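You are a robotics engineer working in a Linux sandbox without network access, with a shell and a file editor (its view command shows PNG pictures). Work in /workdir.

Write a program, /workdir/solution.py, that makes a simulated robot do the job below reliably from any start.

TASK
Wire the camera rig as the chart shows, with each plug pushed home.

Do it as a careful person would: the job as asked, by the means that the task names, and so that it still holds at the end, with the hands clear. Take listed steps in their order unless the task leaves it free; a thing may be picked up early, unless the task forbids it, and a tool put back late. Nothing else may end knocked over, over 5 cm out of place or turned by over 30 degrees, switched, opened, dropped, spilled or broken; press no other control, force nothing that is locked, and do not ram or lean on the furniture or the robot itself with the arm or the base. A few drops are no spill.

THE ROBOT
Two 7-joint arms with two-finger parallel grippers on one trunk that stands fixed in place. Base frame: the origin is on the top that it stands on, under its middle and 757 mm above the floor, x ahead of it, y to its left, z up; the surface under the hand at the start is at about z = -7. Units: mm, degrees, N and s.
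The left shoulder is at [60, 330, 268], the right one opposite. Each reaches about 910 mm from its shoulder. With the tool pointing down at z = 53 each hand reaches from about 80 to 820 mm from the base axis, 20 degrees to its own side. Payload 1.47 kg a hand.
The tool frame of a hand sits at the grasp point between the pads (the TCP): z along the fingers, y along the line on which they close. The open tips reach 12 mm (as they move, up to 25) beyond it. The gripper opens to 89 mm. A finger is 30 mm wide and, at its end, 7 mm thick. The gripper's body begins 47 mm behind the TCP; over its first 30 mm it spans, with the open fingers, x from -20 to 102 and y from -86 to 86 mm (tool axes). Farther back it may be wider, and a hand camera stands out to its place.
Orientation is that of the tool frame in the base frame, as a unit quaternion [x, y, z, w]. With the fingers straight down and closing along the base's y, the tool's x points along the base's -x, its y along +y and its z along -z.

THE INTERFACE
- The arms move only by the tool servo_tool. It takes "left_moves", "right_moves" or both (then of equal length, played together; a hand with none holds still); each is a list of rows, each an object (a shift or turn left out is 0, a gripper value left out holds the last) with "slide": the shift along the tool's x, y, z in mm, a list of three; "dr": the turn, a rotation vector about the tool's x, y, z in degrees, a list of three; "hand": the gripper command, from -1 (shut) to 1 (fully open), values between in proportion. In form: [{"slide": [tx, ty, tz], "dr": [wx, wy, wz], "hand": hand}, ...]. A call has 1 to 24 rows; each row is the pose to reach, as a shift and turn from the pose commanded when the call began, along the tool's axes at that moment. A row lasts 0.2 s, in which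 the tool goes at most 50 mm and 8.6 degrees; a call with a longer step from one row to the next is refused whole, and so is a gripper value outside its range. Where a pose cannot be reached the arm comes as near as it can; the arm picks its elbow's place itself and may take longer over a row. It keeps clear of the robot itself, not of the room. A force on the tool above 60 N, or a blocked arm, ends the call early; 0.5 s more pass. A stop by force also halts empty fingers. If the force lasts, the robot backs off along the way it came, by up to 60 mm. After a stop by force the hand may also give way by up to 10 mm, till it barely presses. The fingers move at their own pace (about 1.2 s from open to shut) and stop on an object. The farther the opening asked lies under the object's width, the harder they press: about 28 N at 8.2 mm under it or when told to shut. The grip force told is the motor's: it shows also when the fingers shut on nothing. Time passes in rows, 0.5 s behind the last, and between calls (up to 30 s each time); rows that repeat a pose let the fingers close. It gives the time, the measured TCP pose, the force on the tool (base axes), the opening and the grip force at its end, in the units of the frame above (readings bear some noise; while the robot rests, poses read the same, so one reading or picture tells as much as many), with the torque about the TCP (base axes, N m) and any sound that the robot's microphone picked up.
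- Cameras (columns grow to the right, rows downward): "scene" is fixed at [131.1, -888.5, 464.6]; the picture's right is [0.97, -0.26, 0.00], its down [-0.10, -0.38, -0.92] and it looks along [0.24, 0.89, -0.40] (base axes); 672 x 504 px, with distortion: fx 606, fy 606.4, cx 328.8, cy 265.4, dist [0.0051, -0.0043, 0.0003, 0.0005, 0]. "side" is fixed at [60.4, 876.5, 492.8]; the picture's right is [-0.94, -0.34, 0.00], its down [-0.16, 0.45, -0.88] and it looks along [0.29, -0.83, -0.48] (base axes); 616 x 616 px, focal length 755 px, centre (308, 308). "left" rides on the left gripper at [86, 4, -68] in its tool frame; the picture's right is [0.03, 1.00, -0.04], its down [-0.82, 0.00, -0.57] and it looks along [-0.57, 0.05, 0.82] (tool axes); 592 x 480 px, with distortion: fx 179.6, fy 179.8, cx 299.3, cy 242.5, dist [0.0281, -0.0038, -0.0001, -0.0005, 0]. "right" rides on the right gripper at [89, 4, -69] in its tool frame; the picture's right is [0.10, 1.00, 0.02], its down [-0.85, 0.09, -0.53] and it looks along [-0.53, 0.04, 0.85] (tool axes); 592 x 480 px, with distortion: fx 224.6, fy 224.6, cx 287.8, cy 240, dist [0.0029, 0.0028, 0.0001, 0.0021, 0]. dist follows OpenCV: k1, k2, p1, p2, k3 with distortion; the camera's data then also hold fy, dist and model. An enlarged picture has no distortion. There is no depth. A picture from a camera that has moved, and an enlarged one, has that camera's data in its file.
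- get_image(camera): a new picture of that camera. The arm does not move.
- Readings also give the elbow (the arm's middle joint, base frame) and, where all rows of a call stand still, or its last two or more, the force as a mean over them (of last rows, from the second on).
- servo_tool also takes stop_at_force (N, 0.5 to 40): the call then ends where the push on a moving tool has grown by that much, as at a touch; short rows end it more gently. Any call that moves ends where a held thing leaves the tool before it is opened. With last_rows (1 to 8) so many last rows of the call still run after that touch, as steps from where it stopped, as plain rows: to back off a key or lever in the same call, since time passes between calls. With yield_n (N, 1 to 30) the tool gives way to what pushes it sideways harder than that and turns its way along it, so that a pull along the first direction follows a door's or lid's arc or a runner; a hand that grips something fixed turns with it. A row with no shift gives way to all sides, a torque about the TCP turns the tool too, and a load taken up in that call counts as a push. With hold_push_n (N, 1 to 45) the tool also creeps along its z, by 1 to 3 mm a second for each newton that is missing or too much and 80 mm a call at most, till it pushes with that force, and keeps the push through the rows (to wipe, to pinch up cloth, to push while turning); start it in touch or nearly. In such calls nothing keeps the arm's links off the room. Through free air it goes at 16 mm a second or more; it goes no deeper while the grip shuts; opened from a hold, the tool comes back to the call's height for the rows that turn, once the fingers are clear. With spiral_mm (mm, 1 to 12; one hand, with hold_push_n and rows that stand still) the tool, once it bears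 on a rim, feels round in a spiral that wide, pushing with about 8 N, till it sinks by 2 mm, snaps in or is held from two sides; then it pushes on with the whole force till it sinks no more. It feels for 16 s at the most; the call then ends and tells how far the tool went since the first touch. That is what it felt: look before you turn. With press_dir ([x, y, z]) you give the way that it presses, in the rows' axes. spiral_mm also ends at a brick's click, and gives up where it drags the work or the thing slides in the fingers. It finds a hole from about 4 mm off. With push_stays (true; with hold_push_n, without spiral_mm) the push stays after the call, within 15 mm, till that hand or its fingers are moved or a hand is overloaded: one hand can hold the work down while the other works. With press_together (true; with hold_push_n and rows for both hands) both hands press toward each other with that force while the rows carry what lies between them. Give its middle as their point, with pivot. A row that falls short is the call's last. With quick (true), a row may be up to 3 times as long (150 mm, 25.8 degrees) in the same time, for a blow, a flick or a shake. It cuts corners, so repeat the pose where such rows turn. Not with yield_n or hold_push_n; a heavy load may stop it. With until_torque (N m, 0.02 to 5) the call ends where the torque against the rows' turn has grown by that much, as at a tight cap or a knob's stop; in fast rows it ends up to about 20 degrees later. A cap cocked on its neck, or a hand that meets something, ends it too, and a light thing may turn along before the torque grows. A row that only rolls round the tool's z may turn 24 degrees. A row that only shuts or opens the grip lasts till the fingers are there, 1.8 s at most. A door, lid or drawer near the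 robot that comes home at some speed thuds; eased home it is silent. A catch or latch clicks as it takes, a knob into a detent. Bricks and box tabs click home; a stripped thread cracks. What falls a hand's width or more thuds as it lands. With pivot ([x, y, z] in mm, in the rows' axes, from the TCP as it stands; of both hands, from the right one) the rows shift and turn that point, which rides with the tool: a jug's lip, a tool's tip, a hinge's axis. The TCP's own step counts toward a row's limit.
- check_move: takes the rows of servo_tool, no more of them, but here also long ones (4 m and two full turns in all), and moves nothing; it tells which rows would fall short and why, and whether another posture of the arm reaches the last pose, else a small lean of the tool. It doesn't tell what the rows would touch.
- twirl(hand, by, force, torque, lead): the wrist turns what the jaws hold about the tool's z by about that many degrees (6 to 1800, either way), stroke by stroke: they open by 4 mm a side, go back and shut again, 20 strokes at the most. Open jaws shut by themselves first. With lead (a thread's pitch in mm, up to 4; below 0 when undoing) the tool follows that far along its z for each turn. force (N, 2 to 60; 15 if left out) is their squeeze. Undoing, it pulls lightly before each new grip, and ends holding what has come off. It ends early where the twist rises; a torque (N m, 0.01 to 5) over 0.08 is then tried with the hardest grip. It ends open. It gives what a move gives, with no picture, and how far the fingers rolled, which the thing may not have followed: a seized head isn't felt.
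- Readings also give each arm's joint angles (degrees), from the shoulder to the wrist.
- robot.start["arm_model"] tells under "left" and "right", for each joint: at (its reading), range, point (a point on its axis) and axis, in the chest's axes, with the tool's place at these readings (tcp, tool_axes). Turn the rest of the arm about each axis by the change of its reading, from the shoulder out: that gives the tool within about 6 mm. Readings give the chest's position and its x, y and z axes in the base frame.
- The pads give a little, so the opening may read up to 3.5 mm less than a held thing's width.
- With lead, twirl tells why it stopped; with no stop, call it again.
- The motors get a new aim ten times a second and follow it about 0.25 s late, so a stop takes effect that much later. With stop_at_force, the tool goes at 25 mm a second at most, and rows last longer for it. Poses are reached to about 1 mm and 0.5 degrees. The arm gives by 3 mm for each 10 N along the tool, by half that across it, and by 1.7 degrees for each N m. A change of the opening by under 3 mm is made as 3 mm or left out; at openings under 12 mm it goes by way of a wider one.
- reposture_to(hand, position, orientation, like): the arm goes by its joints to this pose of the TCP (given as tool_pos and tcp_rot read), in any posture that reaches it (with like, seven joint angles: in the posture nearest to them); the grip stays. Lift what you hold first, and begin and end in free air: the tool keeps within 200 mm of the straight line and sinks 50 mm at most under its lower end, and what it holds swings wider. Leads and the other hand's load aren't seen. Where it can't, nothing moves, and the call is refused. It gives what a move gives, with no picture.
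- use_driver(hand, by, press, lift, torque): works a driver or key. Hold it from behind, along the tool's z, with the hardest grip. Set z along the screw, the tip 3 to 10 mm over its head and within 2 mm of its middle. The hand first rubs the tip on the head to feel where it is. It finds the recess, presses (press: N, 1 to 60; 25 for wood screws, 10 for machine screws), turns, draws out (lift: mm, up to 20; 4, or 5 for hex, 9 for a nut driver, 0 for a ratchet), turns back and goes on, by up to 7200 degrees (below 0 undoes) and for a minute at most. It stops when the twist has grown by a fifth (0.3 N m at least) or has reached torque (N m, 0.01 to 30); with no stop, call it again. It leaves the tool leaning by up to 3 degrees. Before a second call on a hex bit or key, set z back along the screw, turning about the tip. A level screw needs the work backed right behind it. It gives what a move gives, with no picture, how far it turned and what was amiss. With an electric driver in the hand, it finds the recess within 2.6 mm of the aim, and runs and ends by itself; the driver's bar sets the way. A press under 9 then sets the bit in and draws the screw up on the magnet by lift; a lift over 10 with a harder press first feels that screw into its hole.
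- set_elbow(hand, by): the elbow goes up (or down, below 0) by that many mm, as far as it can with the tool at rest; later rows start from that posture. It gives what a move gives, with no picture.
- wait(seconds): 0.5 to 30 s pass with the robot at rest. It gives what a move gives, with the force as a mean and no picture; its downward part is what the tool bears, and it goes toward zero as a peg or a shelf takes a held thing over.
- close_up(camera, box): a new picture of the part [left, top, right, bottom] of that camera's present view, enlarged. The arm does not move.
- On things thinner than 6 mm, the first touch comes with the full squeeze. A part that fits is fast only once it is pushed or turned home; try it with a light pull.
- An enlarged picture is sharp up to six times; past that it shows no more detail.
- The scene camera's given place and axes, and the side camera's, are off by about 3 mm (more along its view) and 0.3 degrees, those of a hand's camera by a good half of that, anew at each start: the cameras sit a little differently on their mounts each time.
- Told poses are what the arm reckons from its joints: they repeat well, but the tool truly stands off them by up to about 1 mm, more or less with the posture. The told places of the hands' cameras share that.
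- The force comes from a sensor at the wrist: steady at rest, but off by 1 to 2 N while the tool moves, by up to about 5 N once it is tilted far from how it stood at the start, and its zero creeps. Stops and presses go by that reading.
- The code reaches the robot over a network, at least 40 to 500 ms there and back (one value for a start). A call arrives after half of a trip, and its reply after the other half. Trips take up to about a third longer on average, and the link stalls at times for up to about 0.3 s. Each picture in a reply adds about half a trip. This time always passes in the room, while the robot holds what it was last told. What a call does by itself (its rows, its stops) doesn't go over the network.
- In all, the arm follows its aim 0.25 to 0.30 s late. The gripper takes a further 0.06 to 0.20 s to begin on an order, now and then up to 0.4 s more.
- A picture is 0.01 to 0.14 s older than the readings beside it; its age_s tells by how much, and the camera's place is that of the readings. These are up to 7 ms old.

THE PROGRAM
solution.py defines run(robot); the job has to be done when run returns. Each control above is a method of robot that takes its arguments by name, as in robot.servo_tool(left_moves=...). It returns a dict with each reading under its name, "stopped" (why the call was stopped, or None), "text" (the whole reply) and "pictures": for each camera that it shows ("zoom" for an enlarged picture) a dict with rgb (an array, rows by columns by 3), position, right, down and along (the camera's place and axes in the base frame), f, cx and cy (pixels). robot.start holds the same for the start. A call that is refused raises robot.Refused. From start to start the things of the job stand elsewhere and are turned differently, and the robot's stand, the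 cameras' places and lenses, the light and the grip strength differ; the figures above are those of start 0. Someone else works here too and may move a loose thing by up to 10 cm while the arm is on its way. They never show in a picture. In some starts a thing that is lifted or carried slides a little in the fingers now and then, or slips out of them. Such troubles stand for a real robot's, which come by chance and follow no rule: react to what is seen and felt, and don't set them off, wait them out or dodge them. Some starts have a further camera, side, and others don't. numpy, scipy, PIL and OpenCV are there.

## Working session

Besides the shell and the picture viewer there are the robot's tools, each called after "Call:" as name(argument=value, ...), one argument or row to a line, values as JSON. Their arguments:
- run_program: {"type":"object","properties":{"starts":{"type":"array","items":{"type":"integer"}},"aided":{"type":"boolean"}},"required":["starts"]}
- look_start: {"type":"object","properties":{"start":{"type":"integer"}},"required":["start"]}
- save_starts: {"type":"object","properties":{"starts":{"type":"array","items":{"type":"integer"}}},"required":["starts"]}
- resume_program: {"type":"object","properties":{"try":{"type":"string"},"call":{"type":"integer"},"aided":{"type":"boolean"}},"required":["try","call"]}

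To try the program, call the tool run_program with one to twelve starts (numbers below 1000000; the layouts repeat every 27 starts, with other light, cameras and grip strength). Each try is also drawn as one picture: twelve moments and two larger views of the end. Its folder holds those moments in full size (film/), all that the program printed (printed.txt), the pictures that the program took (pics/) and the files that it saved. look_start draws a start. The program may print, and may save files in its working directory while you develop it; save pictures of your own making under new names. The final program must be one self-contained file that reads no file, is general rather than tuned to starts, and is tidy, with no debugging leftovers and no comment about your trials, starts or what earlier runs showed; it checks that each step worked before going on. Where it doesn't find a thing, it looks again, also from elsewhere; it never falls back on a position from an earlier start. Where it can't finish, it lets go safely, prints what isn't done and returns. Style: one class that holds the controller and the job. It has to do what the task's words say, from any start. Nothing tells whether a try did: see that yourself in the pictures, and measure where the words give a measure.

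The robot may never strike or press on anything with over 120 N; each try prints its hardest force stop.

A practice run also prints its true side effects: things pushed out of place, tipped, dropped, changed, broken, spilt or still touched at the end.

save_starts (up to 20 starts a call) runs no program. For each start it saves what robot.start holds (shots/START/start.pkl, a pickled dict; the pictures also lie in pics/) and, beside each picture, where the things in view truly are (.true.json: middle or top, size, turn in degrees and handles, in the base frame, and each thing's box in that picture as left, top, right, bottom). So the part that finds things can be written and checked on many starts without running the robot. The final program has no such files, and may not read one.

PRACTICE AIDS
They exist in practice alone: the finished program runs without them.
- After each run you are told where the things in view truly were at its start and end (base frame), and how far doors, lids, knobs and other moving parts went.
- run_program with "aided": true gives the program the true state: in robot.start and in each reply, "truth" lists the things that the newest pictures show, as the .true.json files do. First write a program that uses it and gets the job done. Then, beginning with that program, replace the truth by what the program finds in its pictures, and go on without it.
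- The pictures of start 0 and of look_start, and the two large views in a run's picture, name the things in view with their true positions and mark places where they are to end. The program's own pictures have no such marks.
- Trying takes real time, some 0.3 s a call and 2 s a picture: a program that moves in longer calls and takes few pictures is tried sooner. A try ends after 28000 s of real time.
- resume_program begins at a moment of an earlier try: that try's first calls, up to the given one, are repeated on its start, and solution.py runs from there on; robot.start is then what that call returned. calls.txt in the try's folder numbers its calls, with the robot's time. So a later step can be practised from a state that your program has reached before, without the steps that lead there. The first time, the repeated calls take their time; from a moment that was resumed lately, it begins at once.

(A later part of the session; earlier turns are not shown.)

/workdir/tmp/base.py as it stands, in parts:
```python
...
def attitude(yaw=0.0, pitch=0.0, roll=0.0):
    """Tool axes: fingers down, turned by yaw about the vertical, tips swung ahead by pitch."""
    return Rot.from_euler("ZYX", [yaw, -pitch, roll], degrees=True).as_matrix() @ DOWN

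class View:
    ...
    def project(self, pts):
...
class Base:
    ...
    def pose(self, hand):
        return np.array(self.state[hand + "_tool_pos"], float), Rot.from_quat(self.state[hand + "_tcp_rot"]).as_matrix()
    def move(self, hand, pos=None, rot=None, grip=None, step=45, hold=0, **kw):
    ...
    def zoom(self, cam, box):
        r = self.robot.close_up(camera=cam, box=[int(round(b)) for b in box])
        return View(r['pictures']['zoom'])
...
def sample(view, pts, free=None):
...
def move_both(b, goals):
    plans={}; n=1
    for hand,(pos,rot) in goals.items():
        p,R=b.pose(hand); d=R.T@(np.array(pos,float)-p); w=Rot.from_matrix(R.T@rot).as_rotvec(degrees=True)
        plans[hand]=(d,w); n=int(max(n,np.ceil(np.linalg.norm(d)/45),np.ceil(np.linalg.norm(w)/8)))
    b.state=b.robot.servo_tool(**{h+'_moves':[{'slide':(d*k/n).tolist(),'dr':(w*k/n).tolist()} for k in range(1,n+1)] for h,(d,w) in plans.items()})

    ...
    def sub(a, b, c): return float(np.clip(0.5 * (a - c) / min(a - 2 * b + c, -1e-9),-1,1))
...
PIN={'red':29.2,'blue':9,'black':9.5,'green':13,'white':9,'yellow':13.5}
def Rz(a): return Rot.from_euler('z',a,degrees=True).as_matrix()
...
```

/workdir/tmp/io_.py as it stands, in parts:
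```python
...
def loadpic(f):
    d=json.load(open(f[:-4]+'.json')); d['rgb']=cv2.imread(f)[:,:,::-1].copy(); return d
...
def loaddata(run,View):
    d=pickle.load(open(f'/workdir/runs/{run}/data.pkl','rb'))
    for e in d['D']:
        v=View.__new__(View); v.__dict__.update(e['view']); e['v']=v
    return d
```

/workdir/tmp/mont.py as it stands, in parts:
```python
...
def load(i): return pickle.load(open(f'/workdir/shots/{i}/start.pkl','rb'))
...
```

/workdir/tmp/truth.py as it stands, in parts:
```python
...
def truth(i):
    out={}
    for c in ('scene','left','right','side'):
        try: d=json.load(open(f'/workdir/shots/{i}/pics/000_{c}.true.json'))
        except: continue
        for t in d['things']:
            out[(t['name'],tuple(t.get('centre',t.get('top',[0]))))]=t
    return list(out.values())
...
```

View /workdir/tmp/a.png

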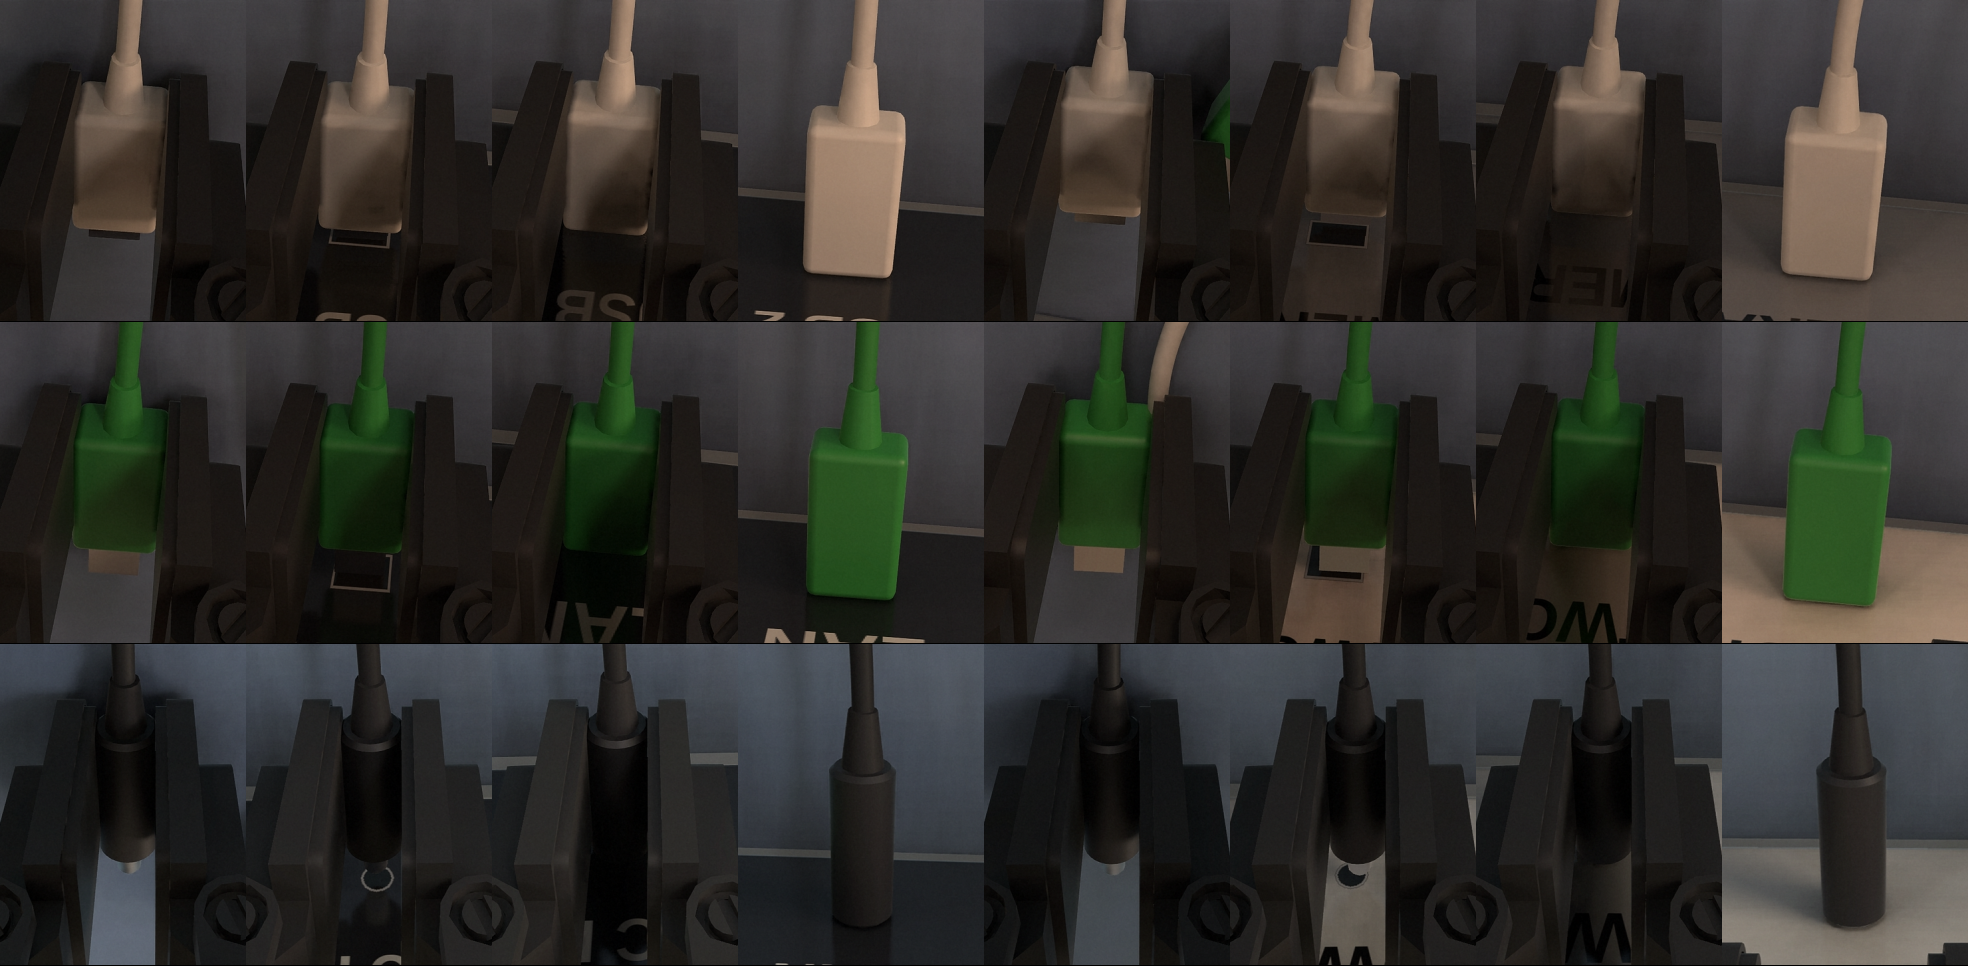

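View /workdir/runs/005_start0/film.png

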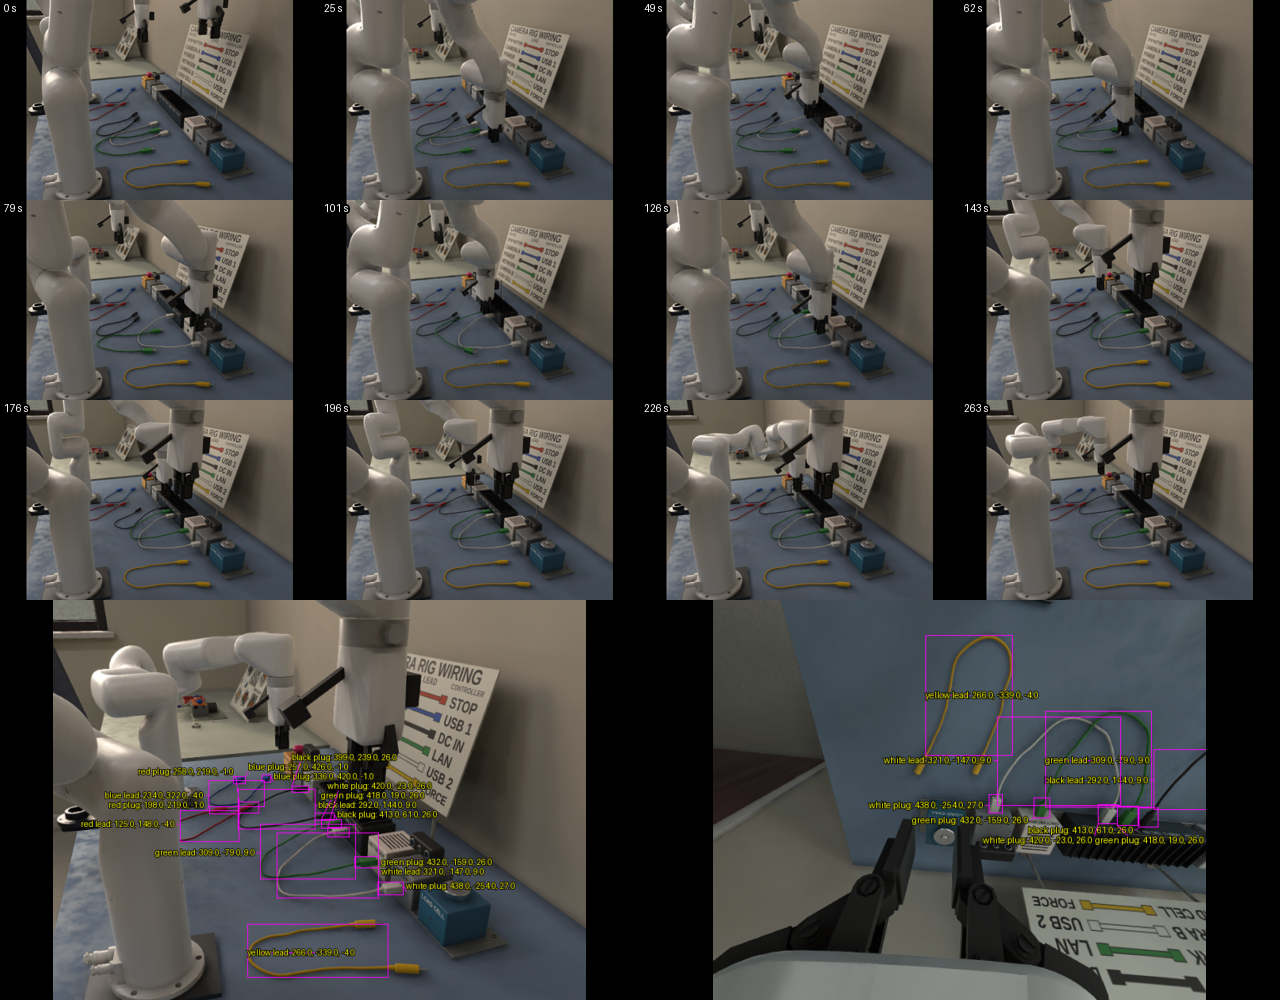

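```bash
cd /workdir && (cat tmp/base.py; cat <<'E'

def run(robot):
    b=Base(robot); LOG=open('log.txt','w')
    def log(*a): print(*a,file=LOG,flush=True)
    np.set_printoptions(precision=1,suppress=True)
    move_both(b,{'left':([400,450,300],attitude(20,0)),'right':([350,-250,120],attitude(0,0))})
    def rows(h,goals):
        p,R=b.pose(h)
        return [{'slide':(R.T@(np.array(q)-p)).tolist(),'dr':Rot.from_matrix(R.T@Q).as_rotvec(degrees=True).tolist()} for q,Q in goals]
    r=robot.check_move(right_moves=rows('right',[([260,-220,80],attitude(0)),([260,-220,20],attitude(0))])); log(r)
    r=robot.check_move(right_moves=rows('right',[([360,-420,80],attitude(70)),([360,-420,20],attitude(70))])); log(r)
    r=robot.check_move(right_moves=rows('right',[([360,-220,80],attitude(0)),([360,-220,20],attitude(0))])); log(r)
    import re
    for pitch in (0,-20):
      for rad in (170,200,230,260,290,350,450,600,700) if pitch==0 else (140,170,200,230):
        out=[]
        for dl in (-70,-55,-40,-20,10,60,130):
            a=20; q=np.array([60,-330,0])+Rz(a)[:,0]*rad
            r=robot.check_move(right_moves=rows('right',[(q+[0,0,80],attitude(a-dl,pitch)),(q+[0,0,20],attitude(a-dl,pitch))]))
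            out.append(r['text'])
        pickle.dump(out,open(f'chk_{pitch}_{rad}.pkl','wb'))
    def st(t): log(t,b.state['time'],b.pose('right')[0],b.state['right_joint angles'],b.state['right_elbow'],[l for l in b.state['text'].split('\n')[17:] if not l.startswith('chest')])
    st('a')
    b.move('right',[380,-440,80],attitude(20)); st('b')
    b.move('right',[380,-440,80],attitude(60)); st('c')
    b.move('right',[380,-200,80],attitude(0)); st('d')
    b.move('right',[300,-200,200],attitude(0)); st('e')
    b.state=robot.reposture_to(hand='right',position=[330,-400,200],orientation=Rot.from_matrix(attitude(40)).as_quat().tolist(),like=[-10,-30,0,30,0,60,130]); st('rep')
    b.move('right',[380,-100,80],attitude(0)); st('f')
    b.move('right',[300,-200,200],attitude(0)); st('g')
    b.state=robot.reposture_to(hand='right',position=[330,-300,200],orientation=Rot.from_matrix(attitude(-20)).as_quat().tolist(),like=[10,-30,0,30,0,60,-150]); st('rep')
    b.state=robot.reposture_to(hand='left',position=[330,300,200],orientation=Rot.from_matrix(attitude(20)).as_quat().tolist(),like=[10,-30,0,130,0,60,-150]); log(b.state['left_joint angles'],b.state['time'])
    b.move('right',[380,-250,45],attitude(4.5),grip=22,hold=5); st('h')
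    v=View(robot.start['pictures']['scene']); c=v.project([380,-250,110]); b.zoom('scene',[c[0]-130,c[1]-110,c[0]+130,c[1]+110])
    b.move('right',[340,-250,45],attitude(-100)); st('i')
    c=v.project([340,-250,110]); b.zoom('scene',[c[0]-130,c[1]-110,c[0]+130,c[1]+110])
E
) > solution.py
cat > tmp/t9.py <<'E'
import sys,time; sys.path.insert(0,'/workdir/tmp')
from base import *; from io_ import *; from mont import load; from truth import truth
np.set_printoptions(precision=2,suppress=True,linewidth=200)
S={}
def add(v,t,free,tag):
    c=np.array(t['centre']); col=t['name'].split()[0]; R=Rz(t['yaw']+90)
    c=c+R[:,0]*((42.3+PIN[col])/2-PIN[col]-16)+[0,0,4]
    a,b=np.meshgrid(np.arange(-60,61,2.),np.arange(-60,61,2.))
    im,ok=sample(v,c+np.stack([a,b,0*a],-1)@R.T,free)
    if ok.mean()<0.7 or not ok[30,30] or np.linalg.norm((v.pos-c)[:2])>220: return
    L=np.log(im+8); bg=np.median(L[ok],0); f=L[29:32,27:34].mean((0,1)); d=f-bg
    S.setdefault(tag+col,[]).append([d.mean(),d[0]-d[1],d[2]-d[1],f.mean(),f[0]-f[1],f[2]-f[1]])
    S.setdefault(tag+'table',[]).append([0,0,0,bg.mean(),bg[0]-bg[1],bg[2]-bg[1]])
for i in range(32):
    d=load(i)
    for h in('left','right'):
        for t in truth(i):
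            if 'plug' in t['name']: add(View(d['pictures'][h]),t,(np.array(d[h+'_tool_pos']),Rot.from_quat(d[h+'_tcp_rot']).as_matrix()),'w ')
for run in sorted(glob.glob('/workdir/runs/004*')):
    for e in loaddata(os.path.basename(run),View)['D']:
        if e['tag']=='plug': add(e['v'],e['truth'],None,'z ')
for k in sorted(S): a=np.array(S[k]); print(k.ljust(8),len(a),*[np.percentile(a[:,j],[0,50,100]) for j in range(6)])
E
python3 tmp/t9.py
```

```text
w black  64 [-1.09 -0.8  -0.39] [0.08 0.15 0.24] [-0.22 -0.1  -0.02] [3.49 3.75 4.21] [-0.19  0.01  0.12] [-0.11 -0.    0.14]
w blue   46 [-0.45 -0.3  -0.13] [-0.47 -0.25 -0.1 ] [0.29 0.38 0.5 ] [4.09 4.34 4.75] [-0.54 -0.4  -0.24] [0.36 0.48 0.68]
w green  55 [-0.63 -0.33 -0.22] [-0.66 -0.41 -0.24] [-0.94 -0.61 -0.46] [3.86 4.18 4.61] [-0.82 -0.56 -0.42] [-0.74 -0.54 -0.36]
w red    59 [-0.6  -0.4  -0.16] [0.84 1.05 1.31] [-0.66 -0.16  0.03] [3.77 4.14 4.53] [0.71 0.92 1.27] [-0.43 -0.08  0.14]
w table  291 [0. 0. 0.] [0. 0. 0.] [0. 0. 0.] [4.15 4.56 5.08] [-0.33 -0.14 -0.  ] [-0.02  0.09  0.27]
w white  67 [0.3  0.44 0.62] [0.14 0.19 0.29] [-0.27 -0.15 -0.07] [4.71 5.01 5.26] [-0.11  0.05  0.14] [-0.18 -0.07  0.07]
z black  12 [-1.04 -0.93 -0.77] [0.13 0.17 0.24] [-0.19 -0.13 -0.1 ] [3.68 3.9  4.02] [0.   0.04 0.12] [-0.12 -0.06  0.01]
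z blue   12 [-0.45 -0.29 -0.2 ] [-0.47 -0.32 -0.12] [0.32 0.41 0.46] [4.38 4.57 4.69] [-0.58 -0.43 -0.32] [0.41 0.48 0.57]
z green  12 [-0.5  -0.38 -0.28] [-0.57 -0.47 -0.42] [-0.78 -0.72 -0.58] [4.09 4.29 4.56] [-0.74 -0.65 -0.49] [-0.73 -0.62 -0.53]
z red    12 [-0.51 -0.46 -0.31] [0.95 1.16 1.37] [-0.34 -0.19 -0.1 ] [4.14 4.33 4.42] [0.88 1.08 1.28] [-0.28 -0.11 -0.06]
z table  60 [0. 0. 0.] [0. 0. 0.] [0. 0. 0.] [4.41 4.78 5.12] [-0.23 -0.14  0.03] [-0.01  0.07  0.13]
z white  12 [0.28 0.43 0.55] [0.16 0.19 0.24] [-0.21 -0.18 -0.14] [4.96 5.16 5.34] [-0.02  0.03  0.18] [-0.17 -0.11 -0.05]
```

Call:
run_program(
  starts=[0],
  aided=true,
)

```text
start 0: the program ran to its end; ended at 42 s after 108 calls; force stops 0; side effects: none; picture: runs/006_start0/film.png
truly, at the start (base frame, mm): red lead middle [125.0, 148.0, -4.0]; red plug middle [198.0, 219.0, -1.0], turned -83.0 degrees; red plug middle [258.0, 219.0, -1.0], turned -51.0 degrees; blue lead middle [234.0, 322.0, -4.0]; blue plug middle [257.0, 426.0, -1.0], turned -43.0 degrees; blue plug middle [336.0, 420.0, -1.0], turned -27.0 degrees; black lead middle [189.0, -8.0, -4.0]; black plug middle [287.0, 84.0, -1.0], turned -42.0 degrees; black plug middle [287.0, 33.0, -1.0], turned -40.0 degrees; green lead middle [191.0, -141.0, -3.0]; green plug middle [278.0, -211.0, -1.0], turned -89.0 degrees; green plug middle [341.0, -85.0, -1.0], turned -79.0 degrees; white lead middle [240.0, -98.0, -4.0]; white plug middle [368.0, -113.0, -1.0], turned -77.0 degrees; white plug middle [348.0, -27.0, -1.0], turned -77.0 degrees; yellow lead middle [266.0, -339.0, -4.0]
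truly, at the end (base frame, mm): red lead middle [125.0, 148.0, -4.0]; red plug middle [198.0, 219.0, -1.0], turned -83.0 degrees; red plug middle [258.0, 219.0, -1.0], turned -51.0 degrees; blue lead middle [234.0, 322.0, -4.0]; blue plug middle [257.0, 426.0, -1.0], turned -43.0 degrees; blue plug middle [336.0, 420.0, -1.0], turned -27.0 degrees; black lead middle [189.0, -8.0, -4.0]; black plug middle [287.0, 84.0, -1.0], turned -42.0 degrees; black plug middle [287.0, 33.0, -1.0], turned -40.0 degrees; green lead middle [191.0, -141.0, -3.0]; green plug middle [278.0, -211.0, -1.0], turned -89.0 degrees; green plug middle [341.0, -85.0, -1.0], turned -79.0 degrees; white lead middle [240.0, -98.0, -4.0]; white plug middle [368.0, -113.0, -1.0], turned -77.0 degrees; white plug middle [348.0, -27.0, -1.0], turned -77.0 degrees; yellow lead middle [266.0, -339.0, -4.0]
```

```bash
cd /workdir; cat runs/006*/log.txt | cut -c1-900; ls runs/006*/pics/*.png; python3 - <<'E'
import pickle,glob,re
for f in sorted(glob.glob('/workdir/runs/006*/chk*')):
    print(f.split('/')[-1],[re.sub(r'\s+',' ',t)[:0]+str(len(t)) for t in pickle.load(open(f,'rb'))])
E
```

```text
{'stopped': None, 'text': 'every row is in reach', 'every row is in reach': '', 'truth': [{'name': 'red lead', 'centre': [125.0, 148.0, -4.0], 'corners': [[55.0, 130.0, -5.0], [96.0, 80.0, -5.0], [232.0, 198.0, -1.0], [165.0, 215.0, -1.0]], 'top_z': -1.0}, {'name': 'red plug', 'centre': [198.0, 219.0, -1.0], 'size': [13.0, 13.0, 71.0], 'yaw': -83.0, 'tilt': 90, 'foot_top_z': [-7.0, 6.0]}, {'name': 'red plug', 'centre': [258.0, 219.0, -1.0], 'size': [13.0, 13.0, 71.0], 'yaw': -51.0, 'tilt': 90, 'foot_top_z': [-7.0, 6.0]}, {'name': 'blue lead', 'centre': [234.0, 322.0, -4.0], 'corners': [[168.0, 281.0, -5.0],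 [233.0, 256.0, -5.0], [325.0, 398.0, -1.0], [241.0, 409.0, -1.0]], 'top_z': -1.0}, {'name': 'blue plug', 'centre': [257.0, 426.0, -1.0], 'size': [18.0, 12.0, 51.0], 'yaw': -43.0, 'tilt': 90, 'foot_top_z': [-7.0, 5.0]}, {'name': 'blue plug', 'centre': [336.0, 420.0, -1.0], 'size': [18.
{'stopped': None, 'text': 'right hand would fall short: row 1, 2 (row 1: joint 2, 7 at its end (1 is at the shoulder); short by 56.0 mm and 23.0 degrees; another posture of the arm reaches the last pose)', 'right hand would fall short': 'row 1, 2 (row 1: joint 2, 7 at its end (1 is at the shoulder); short by 56.0 mm and 23.0 degrees; another posture of the arm reaches the last pose)', 'truth': [{'name': 'red lead', 'centre': [125.0, 148.0, -4.0], 'corners': [[55.0, 130.0, -5.0], [96.0, 80.0, -5.0], [232.0, 198.0, -1.0], [165.0, 215.0, -1.0]], 'top_z': -1.0}, {'name': 'red plug', 'centre': [198.0, 219.0, -1.0], 'size': [13.0, 13.0, 71.0], 'yaw': -83.0, 'tilt': 90, 'foot_top_z': [-7.0, 6.0]}, {'name': 'red plug', 'centre': [258.0, 219.0, -1.0], 'size': [13.0, 13.0, 71.0], 'yaw': -51.0, 'tilt': 90, 'foot_top_z': [-7.0, 6.0]}, {'name': 'blue lead', 'centre': [234.0, 322.0, -4.0], 'corners': 
{'stopped': None, 'text': 'every row is in reach', 'every row is in reach': '', 'truth': [{'name': 'red lead', 'centre': [125.0, 148.0, -4.0], 'corners': [[55.0, 130.0, -5.0], [96.0, 80.0, -5.0], [232.0, 198.0, -1.0], [165.0, 215.0, -1.0]], 'top_z': -1.0}, {'name': 'red plug', 'centre': [198.0, 219.0, -1.0], 'size': [13.0, 13.0, 71.0], 'yaw': -83.0, 'tilt': 90, 'foot_top_z': [-7.0, 6.0]}, {'name': 'red plug', 'centre': [258.0, 219.0, -1.0], 'size': [13.0, 13.0, 71.0], 'yaw': -51.0, 'tilt': 90, 'foot_top_z': [-7.0, 6.0]}, {'name': 'blue lead', 'centre': [234.0, 322.0, -4.0], 'corners': [[168.0, 281.0, -5.0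], [233.0, 256.0, -5.0], [325.0, 398.0, -1.0], [241.0, 409.0, -1.0]], 'top_z': -1.0}, {'name': 'blue plug', 'centre': [257.0, 426.0, -1.0], 'size': [18.0, 12.0, 51.0], 'yaw': -43.0, 'tilt': 90, 'foot_top_z': [-7.0, 5.0]}, {'name': 'blue plug', 'centre': [336.0, 420.0, -1.0], 'size': [18.
a 2.3 [ 349.7 -250.6  120.1] [5.7, -24.3, 10.1, 159.5, 6.1, 44.6, -169.3] [-14.0, -328.0, 555.8] ["left joints allow a turn about the tool's z of: [70.0, -360.0]", "right joints allow a turn about the tool's z of: [360.0, -60.0]"]
b 13.8 [ 380.5 -439.2   79.7] [60.0, -48.8, -80.9, 149.8, -59.7, 59.3, -175.5] [-3.1, -542.1, 467.0] ["right joints allow a turn about the tool's z of: [360.0, 0.0]"]
c 15.2 [ 380.1 -439.3   80.3] [73.8, -112.6, -74.0, 147.0, -89.9, 117.4, -175.2] [30.9, -609.0, 169.1] ['right hand out of reach, approached as far as the arm can: row 2 (row 2: joint 7 at its end (1 is at the shoulder); short by 0.0 mm and 3.0 degrees)', "right joints allow a turn about the tool's z of: [350.0, 0.0]"]
d 17.0 [ 378.8 -199.9   79.9] [110.2, -88.6, -79.2, 145.9, -80.1, 95.0, -103.2] [209.9, -587.1, 285.0] ["right joints allow a turn about the tool's z of: [320.0, -70.0]"]
e 18.5 [ 299.9 -201.3  199.8] [108.9, -85.8, -53.3, 149.2, -55.5, 103.8, -96.2] [193.0, -591.0, 320.9] ["right joints allow a turn about the tool's z of: [360.0, -90.0]"]
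rep 23.4 [ 330.2 -400.   199.7] [-99.5, -89.0, 53.9, 147.4, 57.8, 107.7, 67.8] [150.1, -49.0, 304.0] []
f 26.6 [ 378.7 -100.    79.4] [-56.4, -61.3, 87.2, 138.1, 67.9, 70.4, 168.1] [-38.0, -88.0, 411.0] ["right joints allow a turn about the tool's z of: [0.0, -360.0]"]
g 28.0 [ 299.6 -200.3  200.3] [-37.8, -68.3, 50.6, 151.4, 46.2, 87.5, 163.9] [-120.0, -138.9, 408.2] ["right joints allow a turn about the tool's z of: [20.0, -360.0]"]
rep 34.7 [ 329.7 -299.8  199.8] [42.0, -46.4, -31.2, 154.6, -23.7, 69.1, -131.7] [-57.0, -470.9, 503.2] []
[31.7, -42.8, -22.4, 155.2, -16.7, 66.4, -138.4] 36.1
h 38.6 [ 380.4 -250.4   44.9] [67.5, -6.5, -55.7, 157.2, -12.3, 27.2, -161.8] [99.0, -350.0, 562.9] ['right_joint angles: [67.5, -6.5, -55.7, 157.2, -12.3, 27.2, -161.8]', 'right_elbow: [99.0, -350.0, 562.9]', "right joints allow a turn about the tool's z of: [340.0, -50.0]"]
i 42.2 [ 340.  -249.8   44.9] [44.3, -12.7, -32.0, 164.9, -15.1, 26.4, -53.3] [64.0, -364.9, 564.0] ["right joints allow a turn about the tool's z of: [240.0, -160.0]"]
runs/006_start0/pics/000_left.png
runs/006_start0/pics/000_right.png
runs/006_start0/pics/000_scene.png
runs/006_start0/pics/000_side.png
runs/006_start0/pics/111_zoom.png
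runs/006_start0/pics/114_zoom.png
chk_-20_140.pkl ['21', '21', '21', '242', '245', '21', '255']
chk_-20_170.pkl ['21', '21', '21', '21', '21', '21', '176']
chk_-20_200.pkl ['21', '21', '21', '21', '21', '21', '165']
chk_-20_230.pkl ['172', '21', '21', '21', '21', '21', '21']
chk_0_170.pkl ['176', '175', '163', '244', '251', '163', '163']
chk_0_200.pkl ['176', '174', '21', '21', '21', '21', '21']
chk_0_230.pkl ['176', '172', '21', '21', '21', '21', '21']
chk_0_260.pkl ['176', '172', '21', '21', '21', '21', '21']
chk_0_290.pkl ['175', '172', '21', '21', '21', '21', '21']
chk_0_350.pkl ['176', '174', '21', '21', '21', '21', '21']
chk_0_450.pkl ['173', '172', '21', '21', '21', '21', '21']
chk_0_600.pkl ['173', '173', '172', '21', '21', '21', '21']
chk_0_700.pkl ['174', '174', '173', '171', '21', '21', '21']
```

```bash
cd /workdir && python3 - <<'E'
import sys; sys.path.insert(0,'/workdir/tmp')
from base import *; from io_ import *; from sheet import sheet
print(pickle.load(open('/workdir/runs/006_start0/chk_0_170.pkl','rb'))[2:5])
ims=[]
for f,c,e in(('111',[380.4,-250.4,44.9],Rz(4.5)[:,0]),('114',[340,-249.8,44.9],Rz(-10)[:,0])):
    v=View(loadpic(f'/workdir/runs/006_start0/pics/{f}_zoom.png'))
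    a,z=np.meshgrid(np.arange(-150,110,0.4),np.arange(230,-50,-0.4))
    im=np.clip(sample(v,np.array(c)+a[...,None]*e+z[...,None]*[0,0,1])[0]*1.8,0,255).astype(np.uint8)[:,:,::-1].copy()
    for x in range(-140,110,20):
        for zz in range(-40,230,20): cv2.circle(im,(int((x+150)/0.4),int((230-zz)/0.4)),3 if x%100==0 and zz%100==0 else 1,(0,255,255),-1)
    ims.append(im)
cv2.imwrite('/workdir/tmp/a.png',np.hstack(ims))
E
```

```text
["right hand would fall short: row 2 (row 2: the arm would meet the robot's body; short by 44.0 mm and 0.0 degrees; another posture of the arm reaches the last pose)", "right hand would fall short: row 1, 2 (row 1: the arm would meet the robot's body; short by 7.0 mm and 2.0 degrees; no clear posture reaches the last pose from here; it does with the tool turned by [-15.0, 1.0, 0.0] degrees about the base axes)", 'right hand would fall short: row 1, 2 (row 1: joint 4 at its end (1 is at the shoulder); short by 20.0 mm and 1.0 degrees; no clear posture reaches the last pose from here; it does with the tool turned by [-12.0, 9.0, 0.0] degrees about the base axes)']
```

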